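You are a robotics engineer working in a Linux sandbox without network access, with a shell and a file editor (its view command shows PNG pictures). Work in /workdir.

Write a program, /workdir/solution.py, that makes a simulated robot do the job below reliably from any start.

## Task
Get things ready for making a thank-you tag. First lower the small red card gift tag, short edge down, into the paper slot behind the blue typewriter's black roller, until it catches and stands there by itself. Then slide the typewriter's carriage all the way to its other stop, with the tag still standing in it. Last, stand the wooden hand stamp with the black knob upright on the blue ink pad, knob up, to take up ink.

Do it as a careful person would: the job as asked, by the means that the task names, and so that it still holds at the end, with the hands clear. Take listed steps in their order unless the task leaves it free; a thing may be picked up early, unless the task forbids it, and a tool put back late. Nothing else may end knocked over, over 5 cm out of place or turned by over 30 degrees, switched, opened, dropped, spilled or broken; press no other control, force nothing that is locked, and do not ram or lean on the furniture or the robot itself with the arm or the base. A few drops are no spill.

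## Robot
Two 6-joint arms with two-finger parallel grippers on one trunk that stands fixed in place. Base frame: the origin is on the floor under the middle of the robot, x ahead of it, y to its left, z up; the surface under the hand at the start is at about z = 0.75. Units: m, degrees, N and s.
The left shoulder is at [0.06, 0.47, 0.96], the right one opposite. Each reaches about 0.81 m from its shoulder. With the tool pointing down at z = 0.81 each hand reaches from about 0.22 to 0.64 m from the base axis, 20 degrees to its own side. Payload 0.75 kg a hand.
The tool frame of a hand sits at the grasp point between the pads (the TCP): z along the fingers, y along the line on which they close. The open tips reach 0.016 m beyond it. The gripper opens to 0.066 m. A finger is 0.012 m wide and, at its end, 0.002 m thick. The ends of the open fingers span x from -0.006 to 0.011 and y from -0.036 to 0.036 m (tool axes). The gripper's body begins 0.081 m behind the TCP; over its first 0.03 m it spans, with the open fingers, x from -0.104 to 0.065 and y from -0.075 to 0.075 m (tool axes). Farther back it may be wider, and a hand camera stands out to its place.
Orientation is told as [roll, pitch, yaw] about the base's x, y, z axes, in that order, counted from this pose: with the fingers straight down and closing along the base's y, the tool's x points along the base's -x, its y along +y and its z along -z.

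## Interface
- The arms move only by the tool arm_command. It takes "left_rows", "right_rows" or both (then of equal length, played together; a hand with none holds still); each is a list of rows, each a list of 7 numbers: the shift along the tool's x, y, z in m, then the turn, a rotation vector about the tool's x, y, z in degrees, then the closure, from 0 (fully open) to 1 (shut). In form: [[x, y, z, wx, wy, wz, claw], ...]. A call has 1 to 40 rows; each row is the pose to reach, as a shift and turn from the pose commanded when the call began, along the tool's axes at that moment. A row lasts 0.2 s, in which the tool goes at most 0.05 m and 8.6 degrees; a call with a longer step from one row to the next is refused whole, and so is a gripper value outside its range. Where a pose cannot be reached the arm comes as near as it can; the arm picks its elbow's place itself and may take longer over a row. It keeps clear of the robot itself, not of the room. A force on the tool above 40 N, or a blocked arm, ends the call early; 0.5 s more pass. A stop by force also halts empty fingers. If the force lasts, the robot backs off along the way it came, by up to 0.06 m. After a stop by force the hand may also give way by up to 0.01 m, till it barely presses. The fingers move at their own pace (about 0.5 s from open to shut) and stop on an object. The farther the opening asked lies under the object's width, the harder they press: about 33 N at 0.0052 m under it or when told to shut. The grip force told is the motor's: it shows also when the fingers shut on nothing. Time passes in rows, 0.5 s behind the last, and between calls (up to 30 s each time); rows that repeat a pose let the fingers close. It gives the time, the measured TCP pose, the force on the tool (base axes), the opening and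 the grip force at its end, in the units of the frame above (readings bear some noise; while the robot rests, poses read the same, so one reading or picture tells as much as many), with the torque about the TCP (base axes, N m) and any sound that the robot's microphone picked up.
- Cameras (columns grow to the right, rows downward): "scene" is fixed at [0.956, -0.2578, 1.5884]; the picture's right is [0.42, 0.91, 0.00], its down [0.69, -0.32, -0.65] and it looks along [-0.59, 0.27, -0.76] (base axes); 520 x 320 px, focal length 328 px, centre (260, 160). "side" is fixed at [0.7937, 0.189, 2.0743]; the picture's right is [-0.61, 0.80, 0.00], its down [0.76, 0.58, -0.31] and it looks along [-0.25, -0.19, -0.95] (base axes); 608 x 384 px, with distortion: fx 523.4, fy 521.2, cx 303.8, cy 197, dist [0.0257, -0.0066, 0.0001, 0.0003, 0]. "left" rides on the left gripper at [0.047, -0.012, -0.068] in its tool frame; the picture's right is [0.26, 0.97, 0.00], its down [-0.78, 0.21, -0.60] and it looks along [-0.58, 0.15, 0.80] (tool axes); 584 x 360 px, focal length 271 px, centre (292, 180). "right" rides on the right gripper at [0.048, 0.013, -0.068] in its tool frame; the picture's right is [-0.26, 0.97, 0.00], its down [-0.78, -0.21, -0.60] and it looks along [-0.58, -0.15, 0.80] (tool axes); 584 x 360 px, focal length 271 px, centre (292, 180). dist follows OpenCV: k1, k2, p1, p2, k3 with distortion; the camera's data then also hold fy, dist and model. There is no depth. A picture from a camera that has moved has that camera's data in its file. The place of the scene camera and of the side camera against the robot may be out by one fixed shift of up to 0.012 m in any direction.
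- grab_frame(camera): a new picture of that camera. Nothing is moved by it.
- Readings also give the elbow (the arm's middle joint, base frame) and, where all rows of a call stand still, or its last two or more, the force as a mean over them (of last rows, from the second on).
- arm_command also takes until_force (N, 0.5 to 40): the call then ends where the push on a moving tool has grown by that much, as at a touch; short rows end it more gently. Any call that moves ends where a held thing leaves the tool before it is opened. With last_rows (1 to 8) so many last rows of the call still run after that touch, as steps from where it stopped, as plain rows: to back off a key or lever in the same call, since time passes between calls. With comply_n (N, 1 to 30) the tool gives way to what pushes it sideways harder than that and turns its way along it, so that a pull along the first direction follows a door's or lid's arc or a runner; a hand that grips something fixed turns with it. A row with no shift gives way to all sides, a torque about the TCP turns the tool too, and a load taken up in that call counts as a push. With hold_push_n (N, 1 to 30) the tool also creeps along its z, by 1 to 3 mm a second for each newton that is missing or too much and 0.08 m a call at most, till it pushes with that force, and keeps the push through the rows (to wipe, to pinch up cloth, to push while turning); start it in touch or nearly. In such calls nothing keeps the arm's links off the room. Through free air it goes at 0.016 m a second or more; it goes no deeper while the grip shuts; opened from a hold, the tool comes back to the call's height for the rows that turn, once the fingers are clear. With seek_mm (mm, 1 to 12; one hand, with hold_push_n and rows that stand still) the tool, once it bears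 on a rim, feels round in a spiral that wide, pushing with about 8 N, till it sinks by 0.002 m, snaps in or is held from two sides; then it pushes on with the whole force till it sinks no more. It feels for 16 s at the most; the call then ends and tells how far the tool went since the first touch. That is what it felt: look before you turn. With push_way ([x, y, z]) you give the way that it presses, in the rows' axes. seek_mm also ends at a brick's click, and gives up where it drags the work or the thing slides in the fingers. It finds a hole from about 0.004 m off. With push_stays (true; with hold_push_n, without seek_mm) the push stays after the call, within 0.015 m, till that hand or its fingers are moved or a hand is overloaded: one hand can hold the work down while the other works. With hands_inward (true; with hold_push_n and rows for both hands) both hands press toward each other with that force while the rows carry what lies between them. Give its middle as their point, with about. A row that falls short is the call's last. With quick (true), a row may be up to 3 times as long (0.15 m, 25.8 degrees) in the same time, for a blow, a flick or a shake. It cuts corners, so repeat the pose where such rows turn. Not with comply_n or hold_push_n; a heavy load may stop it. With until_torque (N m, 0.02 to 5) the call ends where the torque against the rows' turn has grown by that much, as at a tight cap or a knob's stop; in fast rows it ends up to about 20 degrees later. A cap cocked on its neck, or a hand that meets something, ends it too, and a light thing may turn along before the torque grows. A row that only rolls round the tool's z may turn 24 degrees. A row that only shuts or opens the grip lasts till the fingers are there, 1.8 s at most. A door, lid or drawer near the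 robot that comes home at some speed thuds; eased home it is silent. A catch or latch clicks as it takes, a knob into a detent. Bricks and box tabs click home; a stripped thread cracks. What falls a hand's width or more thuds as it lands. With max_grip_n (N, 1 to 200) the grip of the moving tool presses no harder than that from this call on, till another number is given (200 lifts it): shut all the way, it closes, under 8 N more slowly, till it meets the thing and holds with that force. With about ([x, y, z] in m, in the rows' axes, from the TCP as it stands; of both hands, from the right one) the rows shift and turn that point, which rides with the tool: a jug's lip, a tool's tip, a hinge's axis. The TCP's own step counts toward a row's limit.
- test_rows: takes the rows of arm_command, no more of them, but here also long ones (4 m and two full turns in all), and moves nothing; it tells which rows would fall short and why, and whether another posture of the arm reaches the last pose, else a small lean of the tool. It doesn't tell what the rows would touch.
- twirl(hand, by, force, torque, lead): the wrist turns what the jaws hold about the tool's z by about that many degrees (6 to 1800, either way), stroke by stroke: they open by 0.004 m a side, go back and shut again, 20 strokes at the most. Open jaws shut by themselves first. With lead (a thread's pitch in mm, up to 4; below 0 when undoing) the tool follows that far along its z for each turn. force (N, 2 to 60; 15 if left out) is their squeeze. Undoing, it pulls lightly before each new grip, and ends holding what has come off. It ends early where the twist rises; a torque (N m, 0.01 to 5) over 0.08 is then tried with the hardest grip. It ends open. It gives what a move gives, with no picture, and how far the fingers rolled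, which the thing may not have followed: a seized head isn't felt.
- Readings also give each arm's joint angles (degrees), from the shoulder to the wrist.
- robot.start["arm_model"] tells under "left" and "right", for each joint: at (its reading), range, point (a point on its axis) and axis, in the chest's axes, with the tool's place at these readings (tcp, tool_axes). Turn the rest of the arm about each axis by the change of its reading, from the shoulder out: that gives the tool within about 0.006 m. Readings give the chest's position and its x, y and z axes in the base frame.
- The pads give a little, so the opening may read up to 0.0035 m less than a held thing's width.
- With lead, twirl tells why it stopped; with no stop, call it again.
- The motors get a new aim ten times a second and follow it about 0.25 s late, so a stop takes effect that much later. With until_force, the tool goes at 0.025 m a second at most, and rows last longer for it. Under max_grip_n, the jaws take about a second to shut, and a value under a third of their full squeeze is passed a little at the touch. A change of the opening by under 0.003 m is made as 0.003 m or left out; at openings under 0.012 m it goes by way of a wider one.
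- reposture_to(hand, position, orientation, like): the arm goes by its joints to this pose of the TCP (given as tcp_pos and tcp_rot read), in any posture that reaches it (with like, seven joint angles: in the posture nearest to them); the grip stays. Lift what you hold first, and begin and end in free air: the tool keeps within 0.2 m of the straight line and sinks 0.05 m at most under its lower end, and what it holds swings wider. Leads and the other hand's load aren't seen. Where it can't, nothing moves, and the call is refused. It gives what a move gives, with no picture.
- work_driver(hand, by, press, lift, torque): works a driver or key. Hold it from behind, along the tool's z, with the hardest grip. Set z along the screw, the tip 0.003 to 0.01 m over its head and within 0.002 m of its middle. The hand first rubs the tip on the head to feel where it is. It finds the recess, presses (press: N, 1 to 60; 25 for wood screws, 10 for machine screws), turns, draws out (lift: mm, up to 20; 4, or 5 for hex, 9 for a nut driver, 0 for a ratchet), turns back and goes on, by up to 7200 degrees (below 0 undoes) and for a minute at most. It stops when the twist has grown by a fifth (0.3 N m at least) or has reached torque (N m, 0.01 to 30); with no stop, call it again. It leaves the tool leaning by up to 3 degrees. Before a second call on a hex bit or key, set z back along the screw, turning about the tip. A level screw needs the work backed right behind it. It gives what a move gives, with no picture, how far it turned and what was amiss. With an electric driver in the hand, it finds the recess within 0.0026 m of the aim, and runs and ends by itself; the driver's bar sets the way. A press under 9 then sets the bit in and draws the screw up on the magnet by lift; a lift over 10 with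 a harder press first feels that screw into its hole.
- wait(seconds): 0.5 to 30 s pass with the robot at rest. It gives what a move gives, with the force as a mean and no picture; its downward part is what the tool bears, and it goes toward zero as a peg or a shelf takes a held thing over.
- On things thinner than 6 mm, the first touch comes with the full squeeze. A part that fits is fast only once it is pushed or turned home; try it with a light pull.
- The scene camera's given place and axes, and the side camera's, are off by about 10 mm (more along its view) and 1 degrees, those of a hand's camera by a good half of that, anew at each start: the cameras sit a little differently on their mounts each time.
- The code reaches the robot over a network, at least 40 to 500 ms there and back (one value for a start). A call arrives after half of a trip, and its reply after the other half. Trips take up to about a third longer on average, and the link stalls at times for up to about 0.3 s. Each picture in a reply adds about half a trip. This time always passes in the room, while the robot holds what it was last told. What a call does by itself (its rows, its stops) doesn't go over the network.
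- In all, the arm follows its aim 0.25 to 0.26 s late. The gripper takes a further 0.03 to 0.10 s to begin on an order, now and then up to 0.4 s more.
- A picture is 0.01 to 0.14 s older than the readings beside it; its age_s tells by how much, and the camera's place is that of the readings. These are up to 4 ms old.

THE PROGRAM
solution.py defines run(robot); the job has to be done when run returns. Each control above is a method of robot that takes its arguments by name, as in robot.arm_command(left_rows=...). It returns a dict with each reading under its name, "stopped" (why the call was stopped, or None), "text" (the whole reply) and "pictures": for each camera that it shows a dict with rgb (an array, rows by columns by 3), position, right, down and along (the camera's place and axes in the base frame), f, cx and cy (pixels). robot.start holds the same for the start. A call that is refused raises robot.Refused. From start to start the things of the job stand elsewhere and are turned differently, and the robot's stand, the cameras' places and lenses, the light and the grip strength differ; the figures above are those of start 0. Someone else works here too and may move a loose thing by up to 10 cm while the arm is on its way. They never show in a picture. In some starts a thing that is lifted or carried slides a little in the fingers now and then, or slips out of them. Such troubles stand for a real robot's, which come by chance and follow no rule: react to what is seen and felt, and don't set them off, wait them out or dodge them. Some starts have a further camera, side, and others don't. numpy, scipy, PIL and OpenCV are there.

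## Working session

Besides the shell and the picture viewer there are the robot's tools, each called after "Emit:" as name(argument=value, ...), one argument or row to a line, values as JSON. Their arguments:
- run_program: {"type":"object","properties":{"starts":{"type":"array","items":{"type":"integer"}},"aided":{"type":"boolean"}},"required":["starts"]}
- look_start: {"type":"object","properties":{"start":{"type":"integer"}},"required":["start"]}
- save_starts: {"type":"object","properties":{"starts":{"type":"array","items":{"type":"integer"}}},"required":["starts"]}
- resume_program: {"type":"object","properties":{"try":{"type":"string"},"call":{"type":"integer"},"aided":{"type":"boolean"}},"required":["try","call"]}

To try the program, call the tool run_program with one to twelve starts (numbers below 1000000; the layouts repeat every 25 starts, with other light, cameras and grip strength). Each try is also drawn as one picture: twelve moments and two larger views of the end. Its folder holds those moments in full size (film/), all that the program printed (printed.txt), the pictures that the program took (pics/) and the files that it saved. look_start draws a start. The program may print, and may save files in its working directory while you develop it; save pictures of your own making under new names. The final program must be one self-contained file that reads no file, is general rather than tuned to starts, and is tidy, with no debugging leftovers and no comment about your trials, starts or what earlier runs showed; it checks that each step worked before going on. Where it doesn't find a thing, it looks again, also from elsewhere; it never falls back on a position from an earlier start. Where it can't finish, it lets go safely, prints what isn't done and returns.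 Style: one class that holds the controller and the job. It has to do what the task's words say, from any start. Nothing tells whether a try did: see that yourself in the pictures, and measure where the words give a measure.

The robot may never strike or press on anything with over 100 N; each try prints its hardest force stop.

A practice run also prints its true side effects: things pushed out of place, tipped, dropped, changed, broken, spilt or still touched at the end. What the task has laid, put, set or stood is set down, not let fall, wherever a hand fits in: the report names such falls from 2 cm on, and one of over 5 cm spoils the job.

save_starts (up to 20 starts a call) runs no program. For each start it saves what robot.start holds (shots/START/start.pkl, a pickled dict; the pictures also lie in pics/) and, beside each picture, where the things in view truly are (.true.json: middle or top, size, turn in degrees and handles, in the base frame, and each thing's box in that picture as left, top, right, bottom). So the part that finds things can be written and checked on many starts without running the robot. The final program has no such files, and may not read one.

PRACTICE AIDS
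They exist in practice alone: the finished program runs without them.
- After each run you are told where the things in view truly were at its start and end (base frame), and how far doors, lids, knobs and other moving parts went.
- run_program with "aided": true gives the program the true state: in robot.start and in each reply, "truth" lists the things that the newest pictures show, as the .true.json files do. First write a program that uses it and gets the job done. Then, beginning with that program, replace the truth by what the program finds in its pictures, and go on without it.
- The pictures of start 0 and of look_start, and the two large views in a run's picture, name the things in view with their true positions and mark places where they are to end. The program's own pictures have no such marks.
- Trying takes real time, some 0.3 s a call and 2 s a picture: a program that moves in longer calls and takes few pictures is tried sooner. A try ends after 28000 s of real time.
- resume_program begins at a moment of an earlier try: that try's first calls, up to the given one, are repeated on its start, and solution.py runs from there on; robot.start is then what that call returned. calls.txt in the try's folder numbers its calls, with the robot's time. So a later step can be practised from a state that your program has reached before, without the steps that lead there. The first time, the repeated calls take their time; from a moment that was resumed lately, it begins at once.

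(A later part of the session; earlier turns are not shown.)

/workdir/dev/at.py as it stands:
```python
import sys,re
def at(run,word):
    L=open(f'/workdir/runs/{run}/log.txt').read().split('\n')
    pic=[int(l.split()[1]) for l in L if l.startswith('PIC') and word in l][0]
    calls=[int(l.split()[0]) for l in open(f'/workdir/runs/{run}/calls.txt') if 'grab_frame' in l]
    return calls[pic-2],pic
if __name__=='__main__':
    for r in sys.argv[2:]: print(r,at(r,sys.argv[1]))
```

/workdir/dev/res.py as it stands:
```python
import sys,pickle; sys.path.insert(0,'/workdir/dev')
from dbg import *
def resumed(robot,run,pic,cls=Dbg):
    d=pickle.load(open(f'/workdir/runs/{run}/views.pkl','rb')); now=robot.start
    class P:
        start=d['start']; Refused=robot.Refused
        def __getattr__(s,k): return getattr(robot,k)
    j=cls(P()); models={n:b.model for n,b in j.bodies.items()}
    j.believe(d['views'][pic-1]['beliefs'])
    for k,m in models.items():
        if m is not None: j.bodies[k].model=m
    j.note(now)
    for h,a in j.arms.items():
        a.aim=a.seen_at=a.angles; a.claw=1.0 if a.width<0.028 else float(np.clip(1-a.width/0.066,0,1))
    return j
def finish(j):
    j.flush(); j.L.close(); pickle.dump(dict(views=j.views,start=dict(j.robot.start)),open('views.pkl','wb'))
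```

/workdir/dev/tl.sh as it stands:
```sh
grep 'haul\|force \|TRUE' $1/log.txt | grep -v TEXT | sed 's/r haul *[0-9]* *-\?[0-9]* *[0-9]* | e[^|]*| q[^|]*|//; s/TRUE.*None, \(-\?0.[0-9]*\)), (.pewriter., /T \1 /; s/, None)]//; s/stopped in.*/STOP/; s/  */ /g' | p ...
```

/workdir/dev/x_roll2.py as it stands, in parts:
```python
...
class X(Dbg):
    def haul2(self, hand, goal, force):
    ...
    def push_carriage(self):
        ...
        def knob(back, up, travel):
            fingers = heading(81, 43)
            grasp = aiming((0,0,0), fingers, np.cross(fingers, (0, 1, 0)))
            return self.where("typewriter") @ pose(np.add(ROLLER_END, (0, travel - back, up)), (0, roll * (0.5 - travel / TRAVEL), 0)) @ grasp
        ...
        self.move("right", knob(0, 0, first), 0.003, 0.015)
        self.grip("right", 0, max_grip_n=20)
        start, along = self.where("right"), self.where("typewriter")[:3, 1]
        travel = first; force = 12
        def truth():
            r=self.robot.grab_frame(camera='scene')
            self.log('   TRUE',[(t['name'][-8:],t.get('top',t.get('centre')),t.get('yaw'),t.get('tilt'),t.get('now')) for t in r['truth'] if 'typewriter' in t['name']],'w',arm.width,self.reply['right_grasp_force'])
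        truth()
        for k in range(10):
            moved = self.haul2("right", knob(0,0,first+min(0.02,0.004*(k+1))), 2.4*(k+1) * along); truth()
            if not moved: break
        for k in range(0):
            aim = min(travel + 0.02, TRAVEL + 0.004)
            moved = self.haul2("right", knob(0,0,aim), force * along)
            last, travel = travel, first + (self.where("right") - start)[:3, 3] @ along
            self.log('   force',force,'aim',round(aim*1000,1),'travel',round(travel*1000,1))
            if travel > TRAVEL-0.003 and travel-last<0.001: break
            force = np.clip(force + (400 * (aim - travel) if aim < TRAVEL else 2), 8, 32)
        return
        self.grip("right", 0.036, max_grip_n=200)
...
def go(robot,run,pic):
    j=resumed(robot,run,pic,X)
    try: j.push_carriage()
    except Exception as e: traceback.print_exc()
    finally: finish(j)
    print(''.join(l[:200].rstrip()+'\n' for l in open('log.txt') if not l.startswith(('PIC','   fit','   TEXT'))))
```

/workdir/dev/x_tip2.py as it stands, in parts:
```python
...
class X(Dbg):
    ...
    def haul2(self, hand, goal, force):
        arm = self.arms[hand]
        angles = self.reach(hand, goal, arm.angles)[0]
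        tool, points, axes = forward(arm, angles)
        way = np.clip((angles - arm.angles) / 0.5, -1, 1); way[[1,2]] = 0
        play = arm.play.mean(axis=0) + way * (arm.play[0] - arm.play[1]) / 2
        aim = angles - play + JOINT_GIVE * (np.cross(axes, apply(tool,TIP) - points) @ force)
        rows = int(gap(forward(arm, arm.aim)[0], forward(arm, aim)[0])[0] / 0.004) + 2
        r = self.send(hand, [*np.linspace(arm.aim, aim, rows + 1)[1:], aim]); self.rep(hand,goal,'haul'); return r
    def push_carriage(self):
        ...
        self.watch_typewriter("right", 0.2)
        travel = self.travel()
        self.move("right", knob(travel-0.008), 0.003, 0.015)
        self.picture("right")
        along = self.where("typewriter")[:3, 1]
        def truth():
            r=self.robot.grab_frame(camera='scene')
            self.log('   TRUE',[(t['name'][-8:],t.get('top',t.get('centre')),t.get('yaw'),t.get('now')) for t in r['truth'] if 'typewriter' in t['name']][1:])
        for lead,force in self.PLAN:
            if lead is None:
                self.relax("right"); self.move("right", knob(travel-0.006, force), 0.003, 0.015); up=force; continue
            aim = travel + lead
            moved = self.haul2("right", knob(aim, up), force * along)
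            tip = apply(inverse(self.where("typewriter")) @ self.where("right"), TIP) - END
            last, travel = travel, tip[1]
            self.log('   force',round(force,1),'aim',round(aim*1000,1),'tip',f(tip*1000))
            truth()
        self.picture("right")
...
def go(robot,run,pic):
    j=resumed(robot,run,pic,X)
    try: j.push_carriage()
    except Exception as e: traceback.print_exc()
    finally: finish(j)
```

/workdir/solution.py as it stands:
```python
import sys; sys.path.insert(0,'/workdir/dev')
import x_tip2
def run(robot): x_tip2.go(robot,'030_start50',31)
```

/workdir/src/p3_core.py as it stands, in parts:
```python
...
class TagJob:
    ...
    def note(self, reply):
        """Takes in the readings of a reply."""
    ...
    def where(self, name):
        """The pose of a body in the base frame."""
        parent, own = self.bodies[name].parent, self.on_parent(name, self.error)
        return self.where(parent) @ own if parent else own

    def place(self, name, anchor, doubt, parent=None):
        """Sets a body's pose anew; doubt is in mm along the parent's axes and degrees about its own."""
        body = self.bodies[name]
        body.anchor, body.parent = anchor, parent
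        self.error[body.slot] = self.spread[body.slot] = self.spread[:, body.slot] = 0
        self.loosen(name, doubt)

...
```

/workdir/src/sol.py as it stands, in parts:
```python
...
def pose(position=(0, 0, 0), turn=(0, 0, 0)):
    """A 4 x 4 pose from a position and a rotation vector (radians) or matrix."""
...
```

Emit:
resume_program(
  try="030_start50",
  call=66,
  aided=true,
)

```text
start 50: the program ran to its end; ended at 177 s after 47 calls; force stops 0; side effects: typewriter carriage was not taken as far as it goes; picture: runs/037_start50/film.png
truly, at the start (base frame, m): gift tag middle [0.58, -0.33, 0.819], turned -90.0 degrees; typewriter paper slot top [0.536, -0.05, 0.833], turned -90.0 degrees; typewriter carriage middle [0.519, -0.048, 0.846], slid to 0.0 (shut 0.0, open 0.09); thanks stamp middle [0.274, 0.17, 0.784], turned 156.0 degrees; blue ink pad middle [0.665, 0.217, 0.757], turned 18.0 degrees; digit 8 key middle [0.378, -0.095, 0.819], slid to -0.0 (shut 0.0, open 0.009); digit 9 key middle [0.378, -0.117, 0.819], slid to -0.0 (shut 0.0, open 0.009); digit 7 key middle [0.378, -0.072, 0.819], slid to -0.0 (shut 0.0, open 0.009); letter i key middle [0.357, -0.106, 0.81], slid to -0.0 (shut 0.0, open 0.009); digit 0 key middle [0.378, -0.14, 0.819], slid to -0.0 (shut 0.0, open 0.009); letter u key middle [0.357, -0.084, 0.81], slid to -0.0 (shut 0.0, open 0.009); letter o key middle [0.357, -0.129, 0.81], slid to -0.0 (shut 0.0, open 0.009); digit 6 key middle [0.378, -0.05, 0.819], slid to -0.0 (shut 0.0, open 0.009); letter y key middle [0.357, -0.061, 0.81], slid to -0.0 (shut 0.0, open 0.009); letter p key middle [0.357, -0.151, 0.81], slid to -0.0 (shut 0.0, open 0.009); letter j key middle [0.336, -0.095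, 0.801], slid to -0.0 (shut 0.0, open 0.009)
truly, at the end (base frame, m): gift tag middle [0.534, -0.053, 0.883], turned -90.0 degrees; typewriter paper slot top [0.536, -0.048, 0.833], turned -90.0 degrees; typewriter carriage middle [0.519, -0.046, 0.846], slid to 0.002 (shut 0.0, open 0.09); thanks stamp middle [0.274, 0.17, 0.784], turned 156.0 degrees; blue ink pad middle [0.665, 0.217, 0.757], turned 18.0 degrees; gum arabic pot middle [0.58, -0.33, 0.784], turned -90.0 degrees; digit 0 key middle [0.378, -0.14, 0.819], slid to -0.0 (shut 0.0, open 0.009); digit 1 key middle [0.378, 0.063, 0.819], slid to -0.0 (shut 0.0, open 0.009); letter q key middle [0.357, 0.051, 0.81], slid to -0.0 (shut 0.0, open 0.009); letter a key middle [0.336, 0.04, 0.801], slid to -0.0 (shut 0.0, open 0.009); digit 9 key middle [0.378, -0.117, 0.819], slid to -0.0 (shut 0.0, open 0.009); digit 2 key middle [0.378, 0.04, 0.819], slid to -0.0 (shut 0.0, open 0.009); letter p key middle [0.357, -0.151, 0.81], slid to -0.0 (shut 0.0, open 0.009); letter z key middle [0.315, 0.029, 0.792], slid to -0.0 (shut 0.0, open 0.009); letter w key middle [0.357, 0.029, 0.81], slid to -0.0 (shut 0.0, open 0.009); letter s key middle [0.336, 0.018, 0.801], slid to -0.0 (shut 0.0, open 0.009)
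truly, parts that move: typewriter carriage slides from 0 (shut) to 90 (open) mm: 0 at the start, 0 to 2 on the way, 2 at the end; digit 8 key slides from 0 (shut) to 9 (open) mm: -0 at the start, -0 to -0 on the way, -0 at the end; digit 9 key slides from 0 (shut) to 9 (open) mm: -0 at the start, -0 to -0 on the way, -0 at the end; digit 7 key slides from 0 (shut) to 9 (open) mm: -0 at the start, -0 to -0 on the way, -0 at the end; letter i key slides from 0 (shut) to 9 (open) mm: -0 at the start, -0 to -0 on the way, -0 at the end; digit 0 key slides from 0 (shut) to 9 (open) mm: -0 at the start, -0 to -0 on the way, -0 at the end; letter u key slides from 0 (shut) to 9 (open) mm: -0 at the start, -0 to -0 on the way, -0 at the end; letter o key slides from 0 (shut) to 9 (open) mm: -0 at the start, -0 to -0 on the way, -0 at the end
```

```bash
cd /workdir && bash dev/tl.sh runs/037_start50
```

```text
 lag -1.04 1.45 0.41 -0.57 0.17 0.00 | F 2 -5 -1 M -0.01 0.20 0.26 t 138 	 force 2 aim 4.3 tip 2.4 -0.6 2.1	 T 0.0002 [0.415, -0.05, 0.796], -90.0
 lag -1.84 1.45 0.37 -0.79 -0.28 -0.04 | F 8 -9 -1 M 0.19 0.27 0.12 t 140 	 force 5 aim 7.4 tip 5.2 -0.5 1.8	 T 0.0002 [0.415, -0.05, 0.796], -90.0
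 lag -2.53 1.51 0.22 -1.65 -0.06 -0.06 | F 10 -13 1 M -0.24 0.26 0.35 t 142 	 force 7 aim 11.5 tip 6.1 -0.2 0.9	 T 0.0003 [0.415, -0.05, 0.796], -90.0
 lag -3.51 1.49 0.30 -1.89 -0.27 -0.02 | F 9 -20 -0 M 0.02 0.24 0.23 t 144 	 force 10 aim 15.8 tip 8.5 0.1 0.6	 T 0.0004 [0.415, -0.05, 0.796], -90.0
 lag -3.99 1.54 0.26 -2.09 -0.27 0.18 | F 6 -23 0 M 0.05 0.29 0.20 t 146 	 force 10 aim 20.1 tip 10.8 0.1 -0.1	 T 0.0005 [0.415, -0.05, 0.796], -90.0
 lag -4.29 1.54 0.29 -2.24 -0.67 0.18 | F 4 -25 -1 M -0.33 -0.25 -0.12 t 148 	 force 12 aim 20.1 tip 10.8 0.2 -0.3	 T 0.0006 [0.415, -0.05, 0.796], -90.0
 lag -4.76 1.57 0.26 -2.42 -0.61 0.21 | F 7 -26 -0 M -0.28 -0.09 0.03 t 150 	 force 15 aim 20.2 tip 10.2 0.7 -0.3	 T 0.0008 [0.415, -0.05, 0.796], -90.0
 lag -5.33 1.53 0.27 -2.58 -0.23 0.39 | F -4 -31 -2 M -0.19 -0.17 -0.11 t 152 	 force 18 aim 20.7 tip 9.3 1.1 0.2	 T 0.0012 [0.415, -0.05, 0.796], -90.0
 lag -4.82 1.54 -0.06 -2.73 0.05 0.39 | F 8 -26 -0 M -0.10 0.25 0.32 t 158 	 force 15 aim 21.1 tip 10.1 1.1 0.6	 T 0.0014 [0.415, -0.05, 0.796], -90.0
 lag -4.81 1.52 0.02 -2.69 -0.06 0.14 | F 11 -25 1 M -0.28 0.21 0.42 t 160 	 force 15 aim 21.1 tip 9.8 1.2 0.4	 T 0.0015 [0.415, -0.05, 0.796], -90.0
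 lag -4.79 1.48 0.14 -2.63 -0.18 0.13 | F 6 -26 0 M -0.25 0.25 0.37 t 161 	 force 15 aim 21.2 tip 9.7 1.3 0.2	 T 0.0016 [0.415, -0.05, 0.796], -90.0
 lag -4.95 1.79 0.21 -2.52 -0.24 0.21 | F 13 -25 -2 M -0.26 0.20 0.41 t 168 	 force 24 aim 9.3 tip 2.4 1.4 -4.8	 T 0.0017 [0.415, -0.05, 0.796], -90.0
 lag -4.94 1.77 0.26 -2.49 -0.36 -0.10 | F 15 -25 -1 M -0.31 0.30 0.45 t 170 	 force 24 aim 9.4 tip 2.2 1.5 -4.9	 T 0.0018 [0.415, -0.05, 0.796], -90.0
 lag -4.93 1.75 0.34 -2.47 -0.39 -0.14 | F 13 -26 -1 M -0.27 0.23 0.41 t 171 	 force 24 aim 9.5 tip 1.9 1.6 -5.0	 T 0.0019 [0.415, -0.05, 0.796], -90.0
```

```bash
cd /workdir && ls runs/037_start50 runs/037_start50/film; cat runs/037_start50/printed.txt | tail -5
```

```text
runs/037_start50:
calls.txt
film
film.png
log.txt
pics
printed.txt
solution.py
v01.jpg
v02.jpg
v03.jpg
v04.jpg
v05.jpg
views.pkl

runs/037_start50/film:
00_118s.png
01_134s.png
02_139s.png
03_142s.png
04_144s.png
05_148s.png
06_150s.png
07_158s.png
08_160s.png
09_168s.png
10_170s.png
11_177s.png
```

View /workdir/runs/037_start50/film.png

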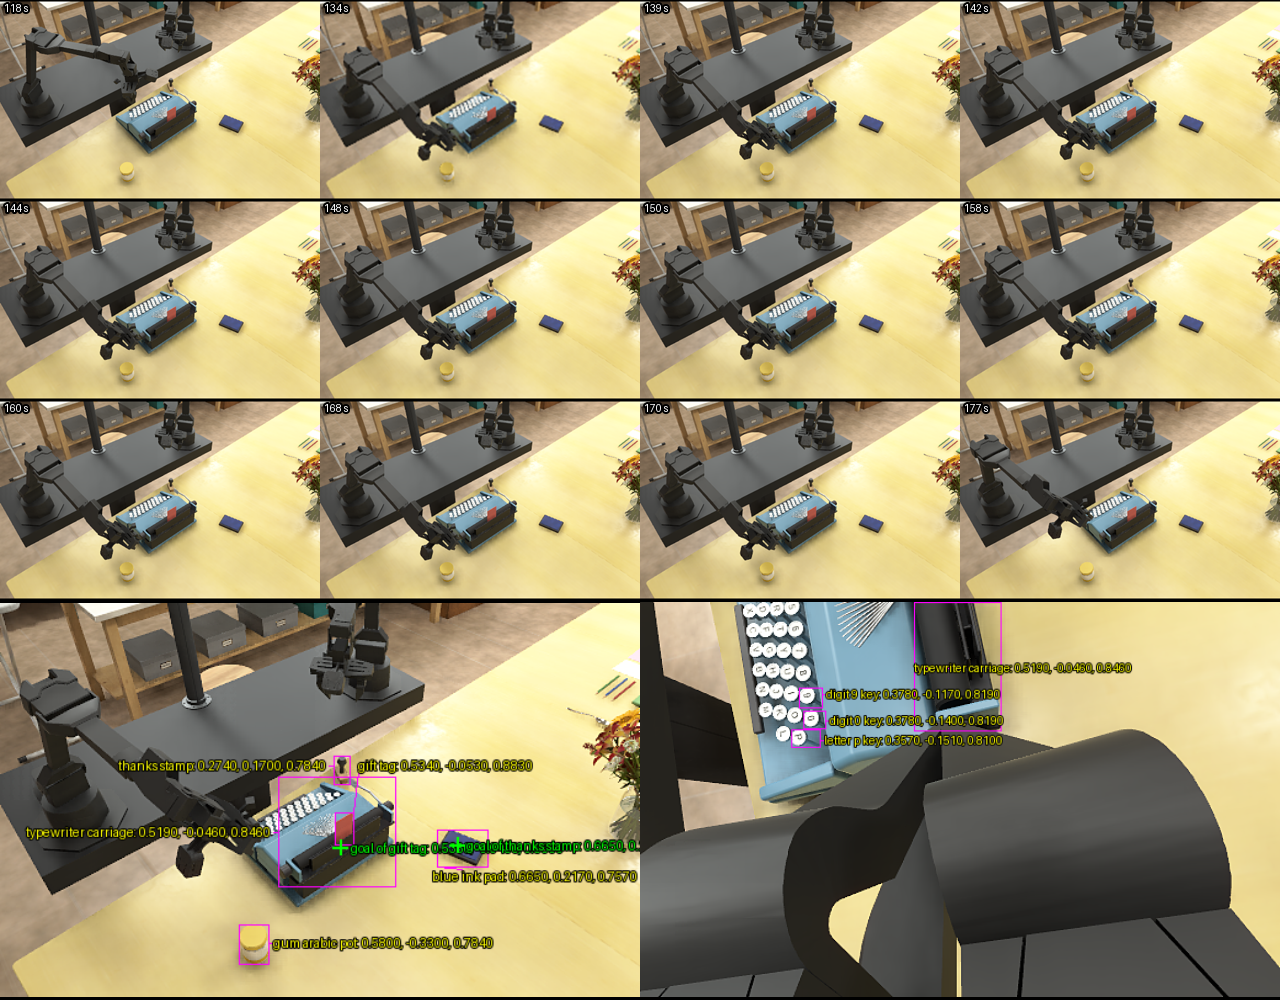

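```bash
cd /workdir && python3 dev/at.py take_tag 030_start50; python3 - <<'E'
import re
s=open('dev/x_tip2.py').read()
s=re.sub(r"    PLAN=.*","    PLAN=[(None,0.003),(.006,8),(.006,12),(.006,16),(.006,20),(.006,24),(.006,28),(.006,32),(.006,32)]",s)
open('dev/x_tip2.py','w').write(s)
E
```

```text
030_start50 (15, 9)
```

```bash
cd /workdir && sed -i "s/030_start50',31/030_start50',9/" solution.py; cat solution.py
```

```text
import sys; sys.path.insert(0,'/workdir/dev')
import x_tip2
def run(robot): x_tip2.go(robot,'030_start50',9)
```

Emit:
resume_program(
  try="030_start50",
  call=15,
  aided=true,
)

```text
start 50: the program ran to its end; ended at 72 s after 32 calls; force stops 0; side effects: typewriter carriage was not taken as far as it goes; picture: runs/038_start50/film.png
truly, at the start (base frame, m): gift tag middle [0.58, -0.33, 0.819], turned -90.0 degrees; typewriter paper slot top [0.536, -0.05, 0.833], turned -90.0 degrees; typewriter carriage middle [0.519, -0.048, 0.846], slid to 0.0 (shut 0.0, open 0.09); thanks stamp middle [0.274, 0.17, 0.784], turned 156.0 degrees; blue ink pad middle [0.665, 0.217, 0.757], turned 18.0 degrees; digit 8 key middle [0.378, -0.095, 0.819], slid to -0.0 (shut 0.0, open 0.009); digit 9 key middle [0.378, -0.117, 0.819], slid to -0.0 (shut 0.0, open 0.009); digit 7 key middle [0.378, -0.072, 0.819], slid to -0.0 (shut 0.0, open 0.009); letter i key middle [0.357, -0.106, 0.81], slid to -0.0 (shut 0.0, open 0.009); digit 0 key middle [0.378, -0.14, 0.819], slid to -0.0 (shut 0.0, open 0.009); letter u key middle [0.357, -0.084, 0.81], slid to -0.0 (shut 0.0, open 0.009); letter o key middle [0.357, -0.129, 0.81], slid to -0.0 (shut 0.0, open 0.009); digit 6 key middle [0.378, -0.05, 0.819], slid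 to -0.0 (shut 0.0, open 0.009); letter y key middle [0.357, -0.061, 0.81], slid to -0.0 (shut 0.0, open 0.009); letter p key middle [0.357, -0.151, 0.81], slid to -0.0 (shut 0.0, open 0.009); letter j key middle [0.336, -0.095, 0.801], slid to -0.0 (shut 0.0, open 0.009)
truly, at the end (base frame, m): gift tag middle [0.58, -0.33, 0.819], turned -90.0 degrees; typewriter paper slot top [0.536, -0.049, 0.833], turned -90.0 degrees; typewriter carriage middle [0.519, -0.047, 0.846], slid to 0.0012 (shut 0.0, open 0.09); thanks stamp middle [0.274, 0.17, 0.784], turned 156.0 degrees; blue ink pad middle [0.665, 0.217, 0.757], turned 18.0 degrees; gum arabic pot middle [0.58, -0.33, 0.784], turned -90.0 degrees; digit 0 key middle [0.378, -0.14, 0.819], slid to -0.0 (shut 0.0, open 0.009); digit 9 key middle [0.378, -0.117, 0.819], slid to -0.0 (shut 0.0, open 0.009); letter p key middle [0.357, -0.151, 0.81], slid to -0.0 (shut 0.0, open 0.009); digit 8 key middle [0.378, -0.095, 0.819], slid to -0.0 (shut 0.0, open 0.009); letter o key middle [0.357, -0.129, 0.81], slid to -0.0 (shut 0.0, open 0.009); letter i key middle [0.357, -0.106, 0.81], slid to -0.0 (shut 0.0, open 0.009); digit 7 key middle [0.378, -0.072, 0.819], slid to -0.0 (shut 0.0, open 0.009); letter l key middle [0.336, -0.14, 0.801], slid to -0.0 (shut 0.0, open 0.009); letter u key middle [0.357, -0.084, 0.81], slid to -0.0 (shut 0.0, open 0.009); letter k key middle [0.336, -0.117, 0.801], slid to -0.0 (shut 0.0, open 0.009)
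truly, parts that move: typewriter carriage slides from 0 (shut) to 90 (open) mm: 0 at the start, 0 to 1.2 on the way, 1.2 at the end; digit 8 key slides from 0 (shut) to 9 (open) mm: -0 at the start, -0 to -0 on the way, -0 at the end; digit 9 key slides from 0 (shut) to 9 (open) mm: -0 at the start, -0 to -0 on the way, -0 at the end; digit 7 key slides from 0 (shut) to 9 (open) mm: -0 at the start, -0 to -0 on the way, -0 at the end; letter i key slides from 0 (shut) to 9 (open) mm: -0 at the start, -0 to -0 on the way, -0 at the end; digit 0 key slides from 0 (shut) to 9 (open) mm: -0 at the start, -0 to -0 on the way, -0 at the end; letter u key slides from 0 (shut) to 9 (open) mm: -0 at the start, -0 to -0 on the way, -0 at the end; letter o key slides from 0 (shut) to 9 (open) mm: -0 at the start, -0 to -0 on the way, -0 at the end
```

```bash
cd /workdir && bash dev/tl.sh runs/038_start50
```

```text
 lag -2.25 1.62 0.09 -1.53 -0.16 0.26 | F 11 -10 -1 M -0.13 0.24 0.32 t 54 	 force 8 aim 6.0 tip 4.6 -0.8 0.9	 T 0.0001 [0.415, -0.05, 0.796], -90.0
 lag -2.83 1.60 0.29 -1.70 -0.47 -0.27 | F 6 -14 -3 M -0.06 -0.19 -0.29 t 56 	 force 12 aim 5.2 tip 1.5 -0.7 0.4	 T 0.0001 [0.415, -0.05, 0.796], -90.0
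 lag -3.51 1.63 0.31 -1.81 -0.32 0.01 | F 11 -19 -2 M 0.16 0.31 0.08 t 58 	 force 16 aim 5.3 tip 2.1 -0.5 0.2	 T 0.0002 [0.415, -0.05, 0.796], -90.0
 lag -4.17 1.56 0.46 -2.00 -0.65 0.08 | F 4 -24 -2 M 0.04 0.01 -0.16 t 59 	 force 20 aim 5.5 tip 1.8 -0.4 0.1	 T 0.0003 [0.415, -0.05, 0.796], -90.0
 lag -4.85 1.59 0.37 -2.30 -0.52 0.10 | F 7 -26 -1 M -0.20 -0.11 -0.08 t 61 	 force 24 aim 5.6 tip 1.1 -0.1 0.4	 T 0.0006 [0.415, -0.05, 0.796], -90.0
 lag -5.53 1.56 0.46 -2.44 -0.41 0.34 | F 5 -31 -2 M 0.15 0.27 0.14 t 63 	 force 28 aim 5.9 tip 0.9 0.1 0.4	 T 0.0007 [0.415, -0.05, 0.796], -90.0
 lag -6.22 1.58 0.43 -2.64 -0.64 0.21 | F 8 -32 -1 M -0.18 -0.13 -0.09 t 65 	 force 32 aim 6.1 tip 1.5 0.2 0.3	 T 0.0009 [0.415, -0.05, 0.796], -90.0
 lag -6.23 1.55 0.51 -2.50 -0.75 0.11 | F 7 -32 -2 M -0.14 -0.20 -0.16 t 67 	 force 32 aim 6.2 tip 1.3 0.4 0.5	 T 0.001 [0.415, -0.05, 0.796], -90.0
```

```bash
cd /workdir && python3 - <<'E'
import re
s=open('dev/x_roll2.py').read()
a=s.index("        for k in range(10):"); b=s.index("        for k in range(0):")
s=s[:a]+'''        for lead,force in [(.003,8),(.003,12),(.003,16),(.003,20),(.003,24),(.003,27),(.003,30),(.003,30),(.003,33),(.006,30),(.006,30),(.006,30)]:
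            moved = self.haul2("right", knob(0,0,travel+lead), force * along)
            travel = first + (self.where("right") - start)[:3, 3] @ along
            self.log('   force',force,'tip',round(travel*1000,1)); truth()
            if not moved: break
'''+s[b:]
s=s.replace("t.get('yaw'),t.get('tilt'),t.get('now')) for t in r['truth'] if 'typewriter' in t['name']],'w',arm.width,self.reply['right_grasp_force'])","t.get('yaw'),t.get('now')) for t in r['truth'] if 'typewriter' in t['name']][1:])").replace("        truth()\n        for lead","        for lead")
s=s[:s.index("    print(''.join")]
open('dev/x_roll3.py','w').write(s)
E
cat > solution.py <<'E'
import sys; sys.path.insert(0,'/workdir/dev')
import x_roll3
def run(robot): x_roll3.go(robot,'030_start50',9)
E
```

```text
(no output)
```

Emit:
resume_program(
  try="030_start50",
  call=15,
  aided=true,
)

```text
start 50: the program ran to its end; ended at 73 s after 31 calls; force stops 0; side effects: typewriter carriage is still touched; typewriter carriage was not taken as far as it goes; picture: runs/039_start50/film.png
truly, at the start (base frame, m): gift tag middle [0.58, -0.33, 0.819], turned -90.0 degrees; typewriter paper slot top [0.536, -0.05, 0.833], turned -90.0 degrees; typewriter carriage middle [0.519, -0.048, 0.846], slid to 0.0 (shut 0.0, open 0.09); thanks stamp middle [0.274, 0.17, 0.784], turned 156.0 degrees; blue ink pad middle [0.665, 0.217, 0.757], turned 18.0 degrees; digit 8 key middle [0.378, -0.095, 0.819], slid to -0.0 (shut 0.0, open 0.009); digit 9 key middle [0.378, -0.117, 0.819], slid to -0.0 (shut 0.0, open 0.009); digit 7 key middle [0.378, -0.072, 0.819], slid to -0.0 (shut 0.0, open 0.009); letter i key middle [0.357, -0.106, 0.81], slid to -0.0 (shut 0.0,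 open 0.009); digit 0 key middle [0.378, -0.14, 0.819], slid to -0.0 (shut 0.0, open 0.009); letter u key middle [0.357, -0.084, 0.81], slid to -0.0 (shut 0.0, open 0.009); letter o key middle [0.357, -0.129, 0.81], slid to -0.0 (shut 0.0, open 0.009); digit 6 key middle [0.378, -0.05, 0.819], slid to -0.0 (shut 0.0, open 0.009); letter y key middle [0.357, -0.061, 0.81], slid to -0.0 (shut 0.0, open 0.009); letter p key middle [0.357, -0.151, 0.81], slid to -0.0 (shut 0.0, open 0.009); letter j key middle [0.336, -0.095, 0.801], slid to -0.0 (shut 0.0, open 0.009)
truly, at the end (base frame, m): gift tag middle [0.58, -0.33, 0.819], turned -90.0 degrees; typewriter paper slot top [0.536, -0.047, 0.833], turned -90.0 degrees; typewriter carriage middle [0.519, -0.045, 0.846], slid to 0.0026 (shut 0.0, open 0.09); thanks stamp middle [0.274, 0.17, 0.784], turned 156.0 degrees; blue ink pad middle [0.665, 0.217, 0.757], turned 18.0 degrees; digit 0 key middle [0.378, -0.14, 0.819], slid to -0.0 (shut 0.0, open 0.009); gum arabic pot middle [0.58, -0.33, 0.784], turned -90.0 degrees; digit 9 key middle [0.378, -0.117, 0.819], slid to -0.0 (shut 0.0, open 0.009); letter p key middle [0.357, -0.151, 0.81], slid to -0.0 (shut 0.0, open 0.009); digit 8 key middle [0.378, -0.095, 0.819], slid to -0.0 (shut 0.0, open 0.009); letter o key middle [0.357, -0.129, 0.81], slid to -0.0 (shut 0.0, open 0.009); typewriter middle [0.415, -0.05, 0.796], turned -90.0 degrees; letter i key middle [0.357, -0.106, 0.81], slid to -0.0 (shut 0.0, open 0.009); digit 7 key middle [0.378, -0.072, 0.819], slid to -0.0 (shut 0.0, open 0.009); letter l key middle [0.336, -0.14, 0.801], slid to -0.0 (shut 0.0, open 0.009); letter u key middle [0.357, -0.084, 0.81], slid to -0.0 (shut 0.0, open 0.009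)
truly, parts that move: typewriter carriage slides from 0 (shut) to 90 (open) mm: 0 at the start, 0 to 2.6 on the way, 2.6 at the end; digit 8 key slides from 0 (shut) to 9 (open) mm: -0 at the start, -0 to -0 on the way, -0 at the end; digit 9 key slides from 0 (shut) to 9 (open) mm: -0 at the start, -0 to -0 on the way, -0 at the end; digit 7 key slides from 0 (shut) to 9 (open) mm: -0 at the start, -0 to -0 on the way, -0 at the end; letter i key slides from 0 (shut) to 9 (open) mm: -0 at the start, -0 to -0 on the way, -0 at the end; digit 0 key slides from 0 (shut) to 9 (open) mm: -0 at the start, -0 to -0 on the way, -0 at the end; letter u key slides from 0 (shut) to 9 (open) mm: -0 at the start, -0 to -0 on the way, -0 at the end; letter o key slides from 0 (shut) to 9 (open) mm: -0 at the start, -0 to -0 on the way, -0 at the end
```

```bash
cd /workdir && bash dev/tl.sh runs/039_start50
```

```text
 lag -1.70 1.33 0.60 -0.45 0.14 -0.09 | F 2 -10 0 M 0.26 0.41 0.09 t 51 	 force 8 tip 0.3	 T 0.0 [0.415, -0.05, 0.796], -90.0
 lag -2.34 1.30 0.60 -0.84 -0.01 0.00 | F -4 -15 0 M 0.11 0.00 -0.17 t 53 	 force 12 tip 0.5	 T 0.0001 [0.415, -0.05, 0.796], -90.0
 lag -2.88 1.26 0.63 -1.26 -0.24 -0.00 | F -7 -19 -1 M 0.07 -0.21 -0.26 t 55 	 force 16 tip 1.3	 T 0.0001 [0.415, -0.05, 0.796], -90.0
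 lag -3.45 1.27 0.53 -1.75 -0.41 0.33 | F 6 -19 1 M 0.15 0.29 -0.04 t 57 	 force 20 tip 2.6	 T 0.0003 [0.415, -0.05, 0.796], -90.0
 lag -4.27 1.33 0.46 -2.09 -0.15 0.47 | F 2 -26 -1 M 0.04 0.17 -0.03 t 59 	 force 24 tip 2.9	 T 0.0004 [0.415, -0.05, 0.796], -90.0
 lag -4.82 1.34 0.47 -2.23 -0.11 0.51 | F 4 -26 1 M 0.06 0.33 0.06 t 61 	 force 27 tip 3.0	 T 0.0005 [0.415, -0.05, 0.796], -90.0
 lag -5.32 1.31 0.58 -2.27 -0.29 0.47 | F -1 -30 -1 M 0.19 0.09 -0.17 t 63 	 force 30 tip 3.1	 T 0.0006 [0.415, -0.05, 0.796], -90.0
 lag -5.31 1.34 0.49 -2.41 -0.31 0.59 | F 1 -30 -0 M 0.15 0.10 -0.14 t 65 	 force 30 tip 3.1	 T 0.0007 [0.415, -0.05, 0.796], -90.0
 lag -5.79 1.37 0.46 -2.57 -0.37 0.68 | F 13 -28 2 M -0.32 0.47 0.39 t 67 	 force 33 tip 3.4	 T 0.0009 [0.415, -0.05, 0.796], -90.0
 lag -5.66 1.35 0.49 -2.57 0.30 0.81 | F 8 -30 3 M -0.13 0.53 0.48 t 69 	 force 30 tip 4.2	 T 0.0016 [0.415, -0.05, 0.796], -90.0
 lag -5.71 1.37 0.46 -2.60 0.37 0.80 | F 9 -31 4 M -0.17 0.55 0.54 t 71 	 force 30 tip 4.7	 T 0.0021 [0.415, -0.05, 0.796], -90.0
 lag -5.68 1.37 0.46 -2.58 0.33 0.85 | F 8 -31 3 M -0.14 0.58 0.56 t 72 	 force 30 tip 5.4	 T 0.0025 [0.415, -0.05, 0.796], -90.0
```

```bash
cd /workdir && python3 - <<'E'
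import re
s=open('dev/x_tip2.py').read()
s=re.sub(r"    PLAN=.*","    PLAN=[(None,0.003),(.006,14),(None,0.003),(.006,18),(None,0.003),(.006,22),(.006,22),(None,0.003),(.006,26),(.006,26),(None,0.003),(.006,30),(.006,30),(.006,30),(.006,34),(.006,37),(.006,40),(.006,43)]",s)
s=s.replace("[0] / 0.004) + 2","[0] / 0.035) + 1")
open('dev/x_tip2.py','w').write(s)
E
sed -i 's/x_roll3/x_tip2/g' solution.py
```

```text
(no output)
```

Emit:
resume_program(
  try="030_start50",
  call=15,
  aided=true,
)

```text
start 50: the program ran to its end; ended at 88 s after 52 calls; force stops 1, the hardest at 40 N; side effects: typewriter carriage was not taken as far as it goes; picture: runs/040_start50/film.png
truly, at the start (base frame, m): gift tag middle [0.58, -0.33, 0.819], turned -90.0 degrees; typewriter paper slot top [0.536, -0.05, 0.833], turned -90.0 degrees; typewriter carriage middle [0.519, -0.048, 0.846], slid to 0.0 (shut 0.0, open 0.09); thanks stamp middle [0.274, 0.17, 0.784], turned 156.0 degrees; blue ink pad middle [0.665, 0.217, 0.757], turned 18.0 degrees; digit 8 key middle [0.378, -0.095, 0.819], slid to -0.0 (shut 0.0, open 0.009); digit 9 key middle [0.378, -0.117, 0.819], slid to -0.0 (shut 0.0, open 0.009); digit 7 key middle [0.378, -0.072, 0.819], slid to -0.0 (shut 0.0, open 0.009); letter i key middle [0.357, -0.106, 0.81], slid to -0.0 (shut 0.0, open 0.009); digit 0 key middle [0.378, -0.14, 0.819], slid to -0.0 (shut 0.0, open 0.009); letter u key middle [0.357, -0.084, 0.81], slid to -0.0 (shut 0.0, open 0.009); letter o key middle [0.357, -0.129, 0.81], slid to -0.0 (shut 0.0, open 0.009); digit 6 key middle [0.378, -0.05, 0.819], slid to -0.0 (shut 0.0, open 0.009); letter y key middle [0.357, -0.061, 0.81], slid to -0.0 (shut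 0.0, open 0.009); letter p key middle [0.357, -0.151, 0.81], slid to -0.0 (shut 0.0, open 0.009); letter j key middle [0.336, -0.095, 0.801], slid to -0.0 (shut 0.0, open 0.009)
truly, at the end (base frame, m): gift tag middle [0.58, -0.33, 0.819], turned -90.0 degrees; typewriter paper slot top [0.536, -0.046, 0.833], turned -90.0 degrees; typewriter carriage middle [0.519, -0.044, 0.846], slid to 0.0038 (shut 0.0, open 0.09); thanks stamp middle [0.274, 0.17, 0.784], turned 156.0 degrees; blue ink pad middle [0.665, 0.217, 0.757], turned 18.0 degrees; gum arabic pot middle [0.58, -0.33, 0.784], turned -90.0 degrees; digit 0 key middle [0.378, -0.14, 0.819], slid to -0.0 (shut 0.0, open 0.009); digit 9 key middle [0.378, -0.117, 0.819], slid to -0.0 (shut 0.0, open 0.009); letter p key middle [0.357, -0.151, 0.81], slid to -0.0 (shut 0.0, open 0.009); digit 8 key middle [0.378, -0.095, 0.819], slid to -0.0 (shut 0.0, open 0.009); letter o key middle [0.357, -0.129, 0.81], slid to -0.0 (shut 0.0, open 0.009); letter i key middle [0.357, -0.106, 0.81], slid to -0.0 (shut 0.0, open 0.009); digit 7 key middle [0.378, -0.072, 0.819], slid to -0.0 (shut 0.0, open 0.009); letter l key middle [0.336, -0.14, 0.801], slid to -0.0 (shut 0.0, open 0.009); typewriter middle [0.415, -0.05, 0.796], turned -90.0 degrees; letter u key middle [0.357, -0.084, 0.81], slid to -0.0 (shut 0.0, open 0.009)
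truly, parts that move: typewriter carriage slides from 0 (shut) to 90 (open) mm: 0 at the start, 0 to 3.8 on the way, 3.8 at the end; digit 8 key slides from 0 (shut) to 9 (open) mm: -0 at the start, -0 to -0 on the way, -0 at the end; digit 9 key slides from 0 (shut) to 9 (open) mm: -0 at the start, -0 to -0 on the way, -0 at the end; digit 7 key slides from 0 (shut) to 9 (open) mm: -0 at the start, -0 to -0 on the way, -0 at the end; letter i key slides from 0 (shut) to 9 (open) mm: -0 at the start, -0 to -0 on the way, -0 at the end; digit 0 key slides from 0 (shut) to 9 (open) mm: -0 at the start, -0 to -0 on the way, -0 at the end; letter u key slides from 0 (shut) to 9 (open) mm: -0 at the start, -0 to -0 on the way, -0 at the end; letter o key slides from 0 (shut) to 9 (open) mm: -0 at the start, -0 to -0 on the way, -0 at the end
```

```bash
cd /workdir && bash dev/tl.sh runs/040_start50; grep TEXT runs/040_start50/log.txt | cut -c1-250
```

```text
 lag -3.05 1.64 0.18 -2.06 -0.34 0.12 | F 13 -16 -1 M -0.14 0.24 0.35 t 52 	 force 14 aim 6.0 tip 3.9 -0.1 -0.1	 T 0.0005 [0.415, -0.05, 0.796], -90.0
 lag -3.67 1.62 0.36 -1.88 -0.53 -0.14 | F 14 -19 -1 M -0.01 0.26 0.22 t 56 	 force 18 aim 5.9 tip 3.5 0.3 -0.3	 T 0.0007 [0.415, -0.05, 0.796], -90.0
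 lag -4.46 1.61 0.17 -2.02 -0.28 0.10 | F 14 -23 -0 M 0.01 0.30 0.25 t 60 	 force 22 aim 6.3 tip 3.7 0.6 1.0	 T 0.0011 [0.415, -0.05, 0.796], -90.0
 lag -4.47 1.62 0.23 -2.09 -0.83 0.23 | F 9 -24 -2 M -0.05 -0.20 -0.31 t 62 	 force 22 aim 6.6 tip 3.4 0.7 0.6	 T 0.0012 [0.415, -0.05, 0.796], -90.0
 lag -5.16 1.56 0.19 -2.10 -0.28 0.11 | F 10 -27 -0 M 0.02 0.18 -0.03 t 66 	 force 26 aim 6.7 tip 3.4 1.2 1.6	 T 0.0015 [0.415, -0.05, 0.796], -90.0
 lag -5.21 1.55 0.22 -2.26 -0.42 0.16 | F 4 -28 -2 M -0.05 -0.17 -0.34 t 67 	 force 26 aim 7.2 tip 2.4 1.2 1.4	 T 0.0016 [0.415, -0.05, 0.796], -90.0
 lag -5.84 1.51 0.35 -2.17 -0.34 0.15 | F 14 -29 -2 M 0.09 0.29 0.17 t 71 	 force 30 aim 7.2 tip 2.7 1.3 1.2	 T 0.0018 [0.415, -0.05, 0.796], -90.0
 lag -5.81 1.50 0.43 -2.13 -0.58 0.17 | F 11 -28 -2 M -0.14 -0.22 -0.26 t 72 	 force 30 aim 7.3 tip 1.0 1.9 1.1	 T 0.0022 [0.415, -0.05, 0.796], -90.0
 lag -5.84 1.51 0.39 -2.31 -0.08 0.12 | F 2 -31 -1 M 0.12 0.10 -0.08 t 74 	 force 30 aim 7.9 tip 0.8 1.9 1.0	 T 0.0023 [0.415, -0.05, 0.796], -90.0
 lag -6.52 1.50 0.45 -2.42 -0.27 0.30 | F 7 -34 -2 M 0.06 0.18 -0.01 t 75 	 force 34 aim 7.9 tip 1.2 2.1 1.0	 T 0.0024 [0.415, -0.05, 0.796], -90.0
 lag -7.04 1.50 0.58 -2.36 -0.69 0.09 | F 7 -36 -2 M -0.18 -0.22 -0.20 t 77 	 force 37 aim 8.1 tip 1.4 2.2 0.6	 T 0.0025 [0.415, -0.05, 0.796], -90.0
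 lag 0.00 0.00 0.00 0.00 0.00 0.00 | F -6 -2 -0 M -0.18 -0.27 -0.13 t 78 STOP	 force 40 aim 8.2 tip 0.6 1.2 -0.2	 T 0.0027 [0.415, -0.05, 0.796], -90.0
 lag 0.00 0.00 0.00 0.00 0.00 0.00 | F -7 -2 0 M -0.14 -0.25 -0.14 t 80 STOP	 force 43 aim 7.2 tip -0.0 2.3 0.8	 T 0.0038 [0.415, -0.05, 0.796], -90.0
   TEXT ['stopped in row 2 (right hand): the arm was blocked (hand on something outside); the commanded pose is now the measured one']
   TEXT ['stopped in row 4 (right hand): the force on the tool passed its limit at 40 N (the readings are from after the stop); the commanded pose is now the measured one']
```

```bash
cd /workdir && python3 - <<'E'
import re
s=open('dev/x_roll3.py').read()
s=re.sub(r"for lead,force in \[.*\]:","for lead,force in [(.004,2.4),(.008,4.8),(.012,7.2),(.014,8),(.016,9.6),(.016,9.6),(.016,9.6),(.018,10),(.018,10),(.018,10),(.018,10),(.018,10),(.018,10),(.018,10),(.018,10)]:",s)
open('dev/x_roll3.py','w').write(s)
E
sed -i 's/x_tip2/x_roll3/g' solution.py; grep -A1 'stopped in row' runs/030_start50/log.txt | grep TEXT | cut -c1-60
```

```text
   TEXT ['stopped in row 8 (right hand): the force on the to
   TEXT ['stopped in row 12 (right hand): the force on the t
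   TEXT ['stopped in row 8 (right hand): the force on the to
   TEXT ['stopped in row 9 (right hand): the force on the to
   TEXT ['stopped in row 11 (right hand): the force on the t
   TEXT ['stopped in row 8 (right hand): the force on the to
   TEXT ['stopped in row 9 (right hand): the force on the to
   TEXT ['stopped in row 9 (right hand): the force on the to
   TEXT ['stopped in row 10 (right hand): the force on the t
   TEXT ['stopped in row 10 (right hand): the force on the t
   TEXT ['stopped in row 8 (right hand): the force on the to
   TEXT ['stopped in row 10 (right hand): the force on the t
   TEXT ['stopped in row 5 (right hand): the force on the to
```

Emit:
resume_program(
  try="030_start50",
  call=15,
  aided=true,
)

```text
start 50: the program ran to its end; ended at 78 s after 37 calls; force stops 0; side effects: typewriter carriage is still touched; typewriter is still touched; typewriter carriage was not taken as far as it goes; picture: runs/041_start50/film.png
truly, at the start (base frame, m): gift tag middle [0.58, -0.33, 0.819], turned -90.0 degrees; typewriter paper slot top [0.536, -0.05, 0.833], turned -90.0 degrees; typewriter carriage middle [0.519, -0.048, 0.846], slid to 0.0 (shut 0.0, open 0.09); thanks stamp middle [0.274, 0.17, 0.784], turned 156.0 degrees; blue ink pad middle [0.665, 0.217, 0.757], turned 18.0 degrees; digit 8 key middle [0.378, -0.095, 0.819], slid to -0.0 (shut 0.0, open 0.009); digit 9 key middle [0.378, -0.117, 0.819], slid to -0.0 (shut 0.0, open 0.009); digit 7 key middle [0.378, -0.072, 0.819], slid to -0.0 (shut 0.0, open 0.009); letter i key middle [0.357, -0.106, 0.81], slid to -0.0 (shut 0.0, open 0.009); digit 0 key middle [0.378, -0.14, 0.819], slid to -0.0 (shut 0.0, open 0.009); letter u key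 middle [0.357, -0.084, 0.81], slid to -0.0 (shut 0.0, open 0.009); letter o key middle [0.357, -0.129, 0.81], slid to -0.0 (shut 0.0, open 0.009); digit 6 key middle [0.378, -0.05, 0.819], slid to -0.0 (shut 0.0, open 0.009); letter y key middle [0.357, -0.061, 0.81], slid to -0.0 (shut 0.0, open 0.009); letter p key middle [0.357, -0.151, 0.81], slid to -0.0 (shut 0.0, open 0.009); letter j key middle [0.336, -0.095, 0.801], slid to -0.0 (shut 0.0, open 0.009)
truly, at the end (base frame, m): gift tag middle [0.58, -0.33, 0.819], turned -90.0 degrees; typewriter paper slot top [0.52, 0.003, 0.833], turned -84.0 degrees; typewriter carriage middle [0.503, 0.004, 0.846], slid to 0.0203 (shut 0.0, open 0.09); thanks stamp middle [0.274, 0.17, 0.784], turned 156.0 degrees; blue ink pad middle [0.665, 0.217, 0.757], turned 18.0 degrees; digit 0 key middle [0.375, -0.122, 0.819], slid to -0.0 (shut 0.0, open 0.009); digit 9 key middle [0.372, -0.1, 0.819], slid to -0.0 (shut 0.0, open 0.009); typewriter middle [0.402, -0.029, 0.796], turned -84.0 degrees; letter p key middle [0.355, -0.136, 0.81], slid to -0.0 (shut 0.0, open 0.009); digit 8 key middle [0.37, -0.078, 0.819], slid to -0.0 (shut 0.0, open 0.009); letter o key middle [0.353, -0.113, 0.81], slid to -0.0 (shut 0.0, open 0.009); letter i key middle [0.35, -0.091, 0.81], slid to -0.0 (shut 0.0, open 0.009); digit 7 key middle [0.368, -0.055, 0.819], slid to -0.0 (shut 0.0, open 0.009); letter l key middle [0.333, -0.127, 0.801], slid to -0.0 (shut 0.0, open 0.009); gum arabic pot middle [0.58, -0.33, 0.784], turned -90.0 degrees; letter u key middle [0.348, -0.069, 0.81], slid to -0.0 (shut 0.0, open 0.009)
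truly, parts that move: typewriter carriage slides from 0 (shut) to 90 (open) mm: 0 at the start, 0 to 20.3 on the way, 20.3 at the end; digit 8 key slides from 0 (shut) to 9 (open) mm: -0 at the start, -0 to -0 on the way, -0 at the end; digit 9 key slides from 0 (shut) to 9 (open) mm: -0 at the start, -0 to -0 on the way, -0 at the end; digit 7 key slides from 0 (shut) to 9 (open) mm: -0 at the start, -0 to -0 on the way, -0 at the end; letter i key slides from 0 (shut) to 9 (open) mm: -0 at the start, -0 to -0 on the way, -0 at the end; digit 0 key slides from 0 (shut) to 9 (open) mm: -0 at the start, -0 to -0 on the way, -0 at the end; letter u key slides from 0 (shut) to 9 (open) mm: -0 at the start, -0 to -0 on the way, -0 at the end; letter o key slides from 0 (shut) to 9 (open) mm: -0 at the start, -0 to -0 on the way, -0 at the end
```

```bash
cd /workdir && bash dev/tl.sh runs/041_start50; grep TEXT runs/041_start50/log.txt | cut -c1-250
```

```text
 lag -0.93 1.21 0.56 -0.48 0.35 0.14 | F -8 -8 0 M 0.22 0.18 0.06 t 50 	 force 2.4 tip 0.2	 T 0.0 [0.415, -0.05, 0.796], -90.0
 lag -1.72 1.25 0.43 -1.26 0.85 -0.03 | F 2 -14 6 M 0.18 0.45 0.38 t 52 	 force 4.8 tip 1.6	 T 0.0001 [0.415, -0.05, 0.796], -90.0
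 lag 0.03 2.09 0.60 -1.70 -0.02 0.29 | F -7 -3 -0 M -0.33 -0.06 -0.02 t 54 	 force 7.2 tip 22.2	 T 0.0059 [0.396, -0.034, 0.796], -87.0
 lag -1.93 2.09 0.57 -2.82 1.54 -0.08 | F -1 -19 3 M 0.04 0.65 0.93 t 57 	 force 8 tip 29.9	 T 0.0074 [0.398, -0.034, 0.796], -86.0
 lag -1.98 1.97 0.79 -2.37 1.23 -1.11 | F 3 -18 4 M -0.19 0.64 1.14 t 59 	 force 9.6 tip 41.7	 T 0.019 [0.398, -0.034, 0.796], -86.0
 lag -2.71 1.58 1.09 -3.11 1.09 -2.20 | F -6 -26 4 M -0.31 0.51 1.29 t 61 	 force 9.6 tip 46.2	 T 0.0203 [0.4, -0.032, 0.796], -85.0
 lag -2.97 1.48 1.16 -3.28 0.79 -2.68 | F -0 -25 6 M -0.76 0.55 1.67 t 63 	 force 9.6 tip 48.1	 T 0.0203 [0.401, -0.031, 0.796], -85.0
 lag -3.31 1.42 1.16 -3.36 0.76 -3.00 | F -4 -28 6 M -0.85 0.50 1.69 t 65 	 force 10 tip 49.8	 T 0.0203 [0.401, -0.03, 0.796], -85.0
 lag -3.44 1.37 1.15 -3.62 0.86 -2.91 | F -8 -30 1 M -0.31 0.41 1.39 t 67 	 force 10 tip 50.2	 T 0.0203 [0.402, -0.03, 0.796], -84.0
 lag -3.44 1.32 1.26 -3.41 0.66 -3.12 | F -10 -32 4 M -0.67 0.54 1.42 t 69 	 force 10 tip 50.7	 T 0.0203 [0.402, -0.03, 0.796], -84.0
 lag -3.45 1.31 1.21 -3.56 0.65 -3.05 | F -9 -32 4 M -0.59 0.55 1.44 t 70 	 force 10 tip 50.9	 T 0.0203 [0.402, -0.029, 0.796], -84.0
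 lag -3.47 1.33 1.18 -3.59 0.69 -3.01 | F -9 -32 3 M -0.54 0.49 1.46 t 72 	 force 10 tip 51.0	 T 0.0203 [0.402, -0.029, 0.796], -84.0
 lag -3.48 1.32 1.21 -3.51 0.66 -3.15 | F -9 -32 4 M -0.57 0.50 1.45 t 74 	 force 10 tip 51.1	 T 0.0203 [0.402, -0.029, 0.796], -84.0
 lag -3.45 1.33 1.16 -3.71 0.65 -2.98 | F -12 -33 5 M -0.13 0.16 1.54 t 76 	 force 10 tip 51.2	 T 0.0203 [0.402, -0.029, 0.796], -84.0
 lag -3.45 1.35 1.12 -3.66 0.63 -3.08 | F -10 -32 2 M -0.48 0.43 1.48 t 78 	 force 10 tip 51.4	 T 0.0203 [0.402, -0.029, 0.796], -84.0
```

```bash
cd /workdir && sed -n 70,80p runs/030_start50/calls.txt; python3 - <<'E'
import re
s=open('dev/x_tip2.py').read()
s=re.sub(r"    PLAN=.*","    PLAN=[(None,0.003),(.006,10),(.006,14),(.006,18),(.006,21),(.006,24),(.006,27),(.006,30),(.006,30),(.006,30),(.006,33),(.006,33)]",s)
s=s.replace("[0] / 0.035) + 1","[0] / 0.004) + 2")
s=s.replace("    try: j.push_carriage()","""    try:
        a=j.arms['right']; a.claw=1.0
        j.place("carriage", pose((0, 0.03, 0)), (0.5, 4, 0.7, 0, 0, 0), "typewriter")
        j.robot.arm_command(right_rows=[[0,0,0,0,0,0,0.4]]*4,max_grip_n=200); a.claw=0.4
        j.note(j.robot.reposture_to(hand='right',position=(a.read[:3,3]+(0,-0.02,0.08)).tolist(),orientation=j.reply['right_tcp_rot'])); a.aim=a.angles
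        j.push_carriage()""")
open('dev/x_tip3.py','w').write(s)
E
cat > solution.py <<'E'
import sys; sys.path.insert(0,'/workdir/dev')
import x_tip3
def run(robot): x_tip3.go(robot,'030_start50',32)
E
```

```text
70 147.6 s arm_command
71 147.8 s grab_frame
72 153.8 s arm_command
73 156.2 s arm_command
74 158.3 s arm_command
75 162.5 s arm_command
76 165.6 s arm_command
77 167.8 s arm_command
78 170.1 s arm_command
79 172.9 s arm_command
80 175.1 s arm_command
```

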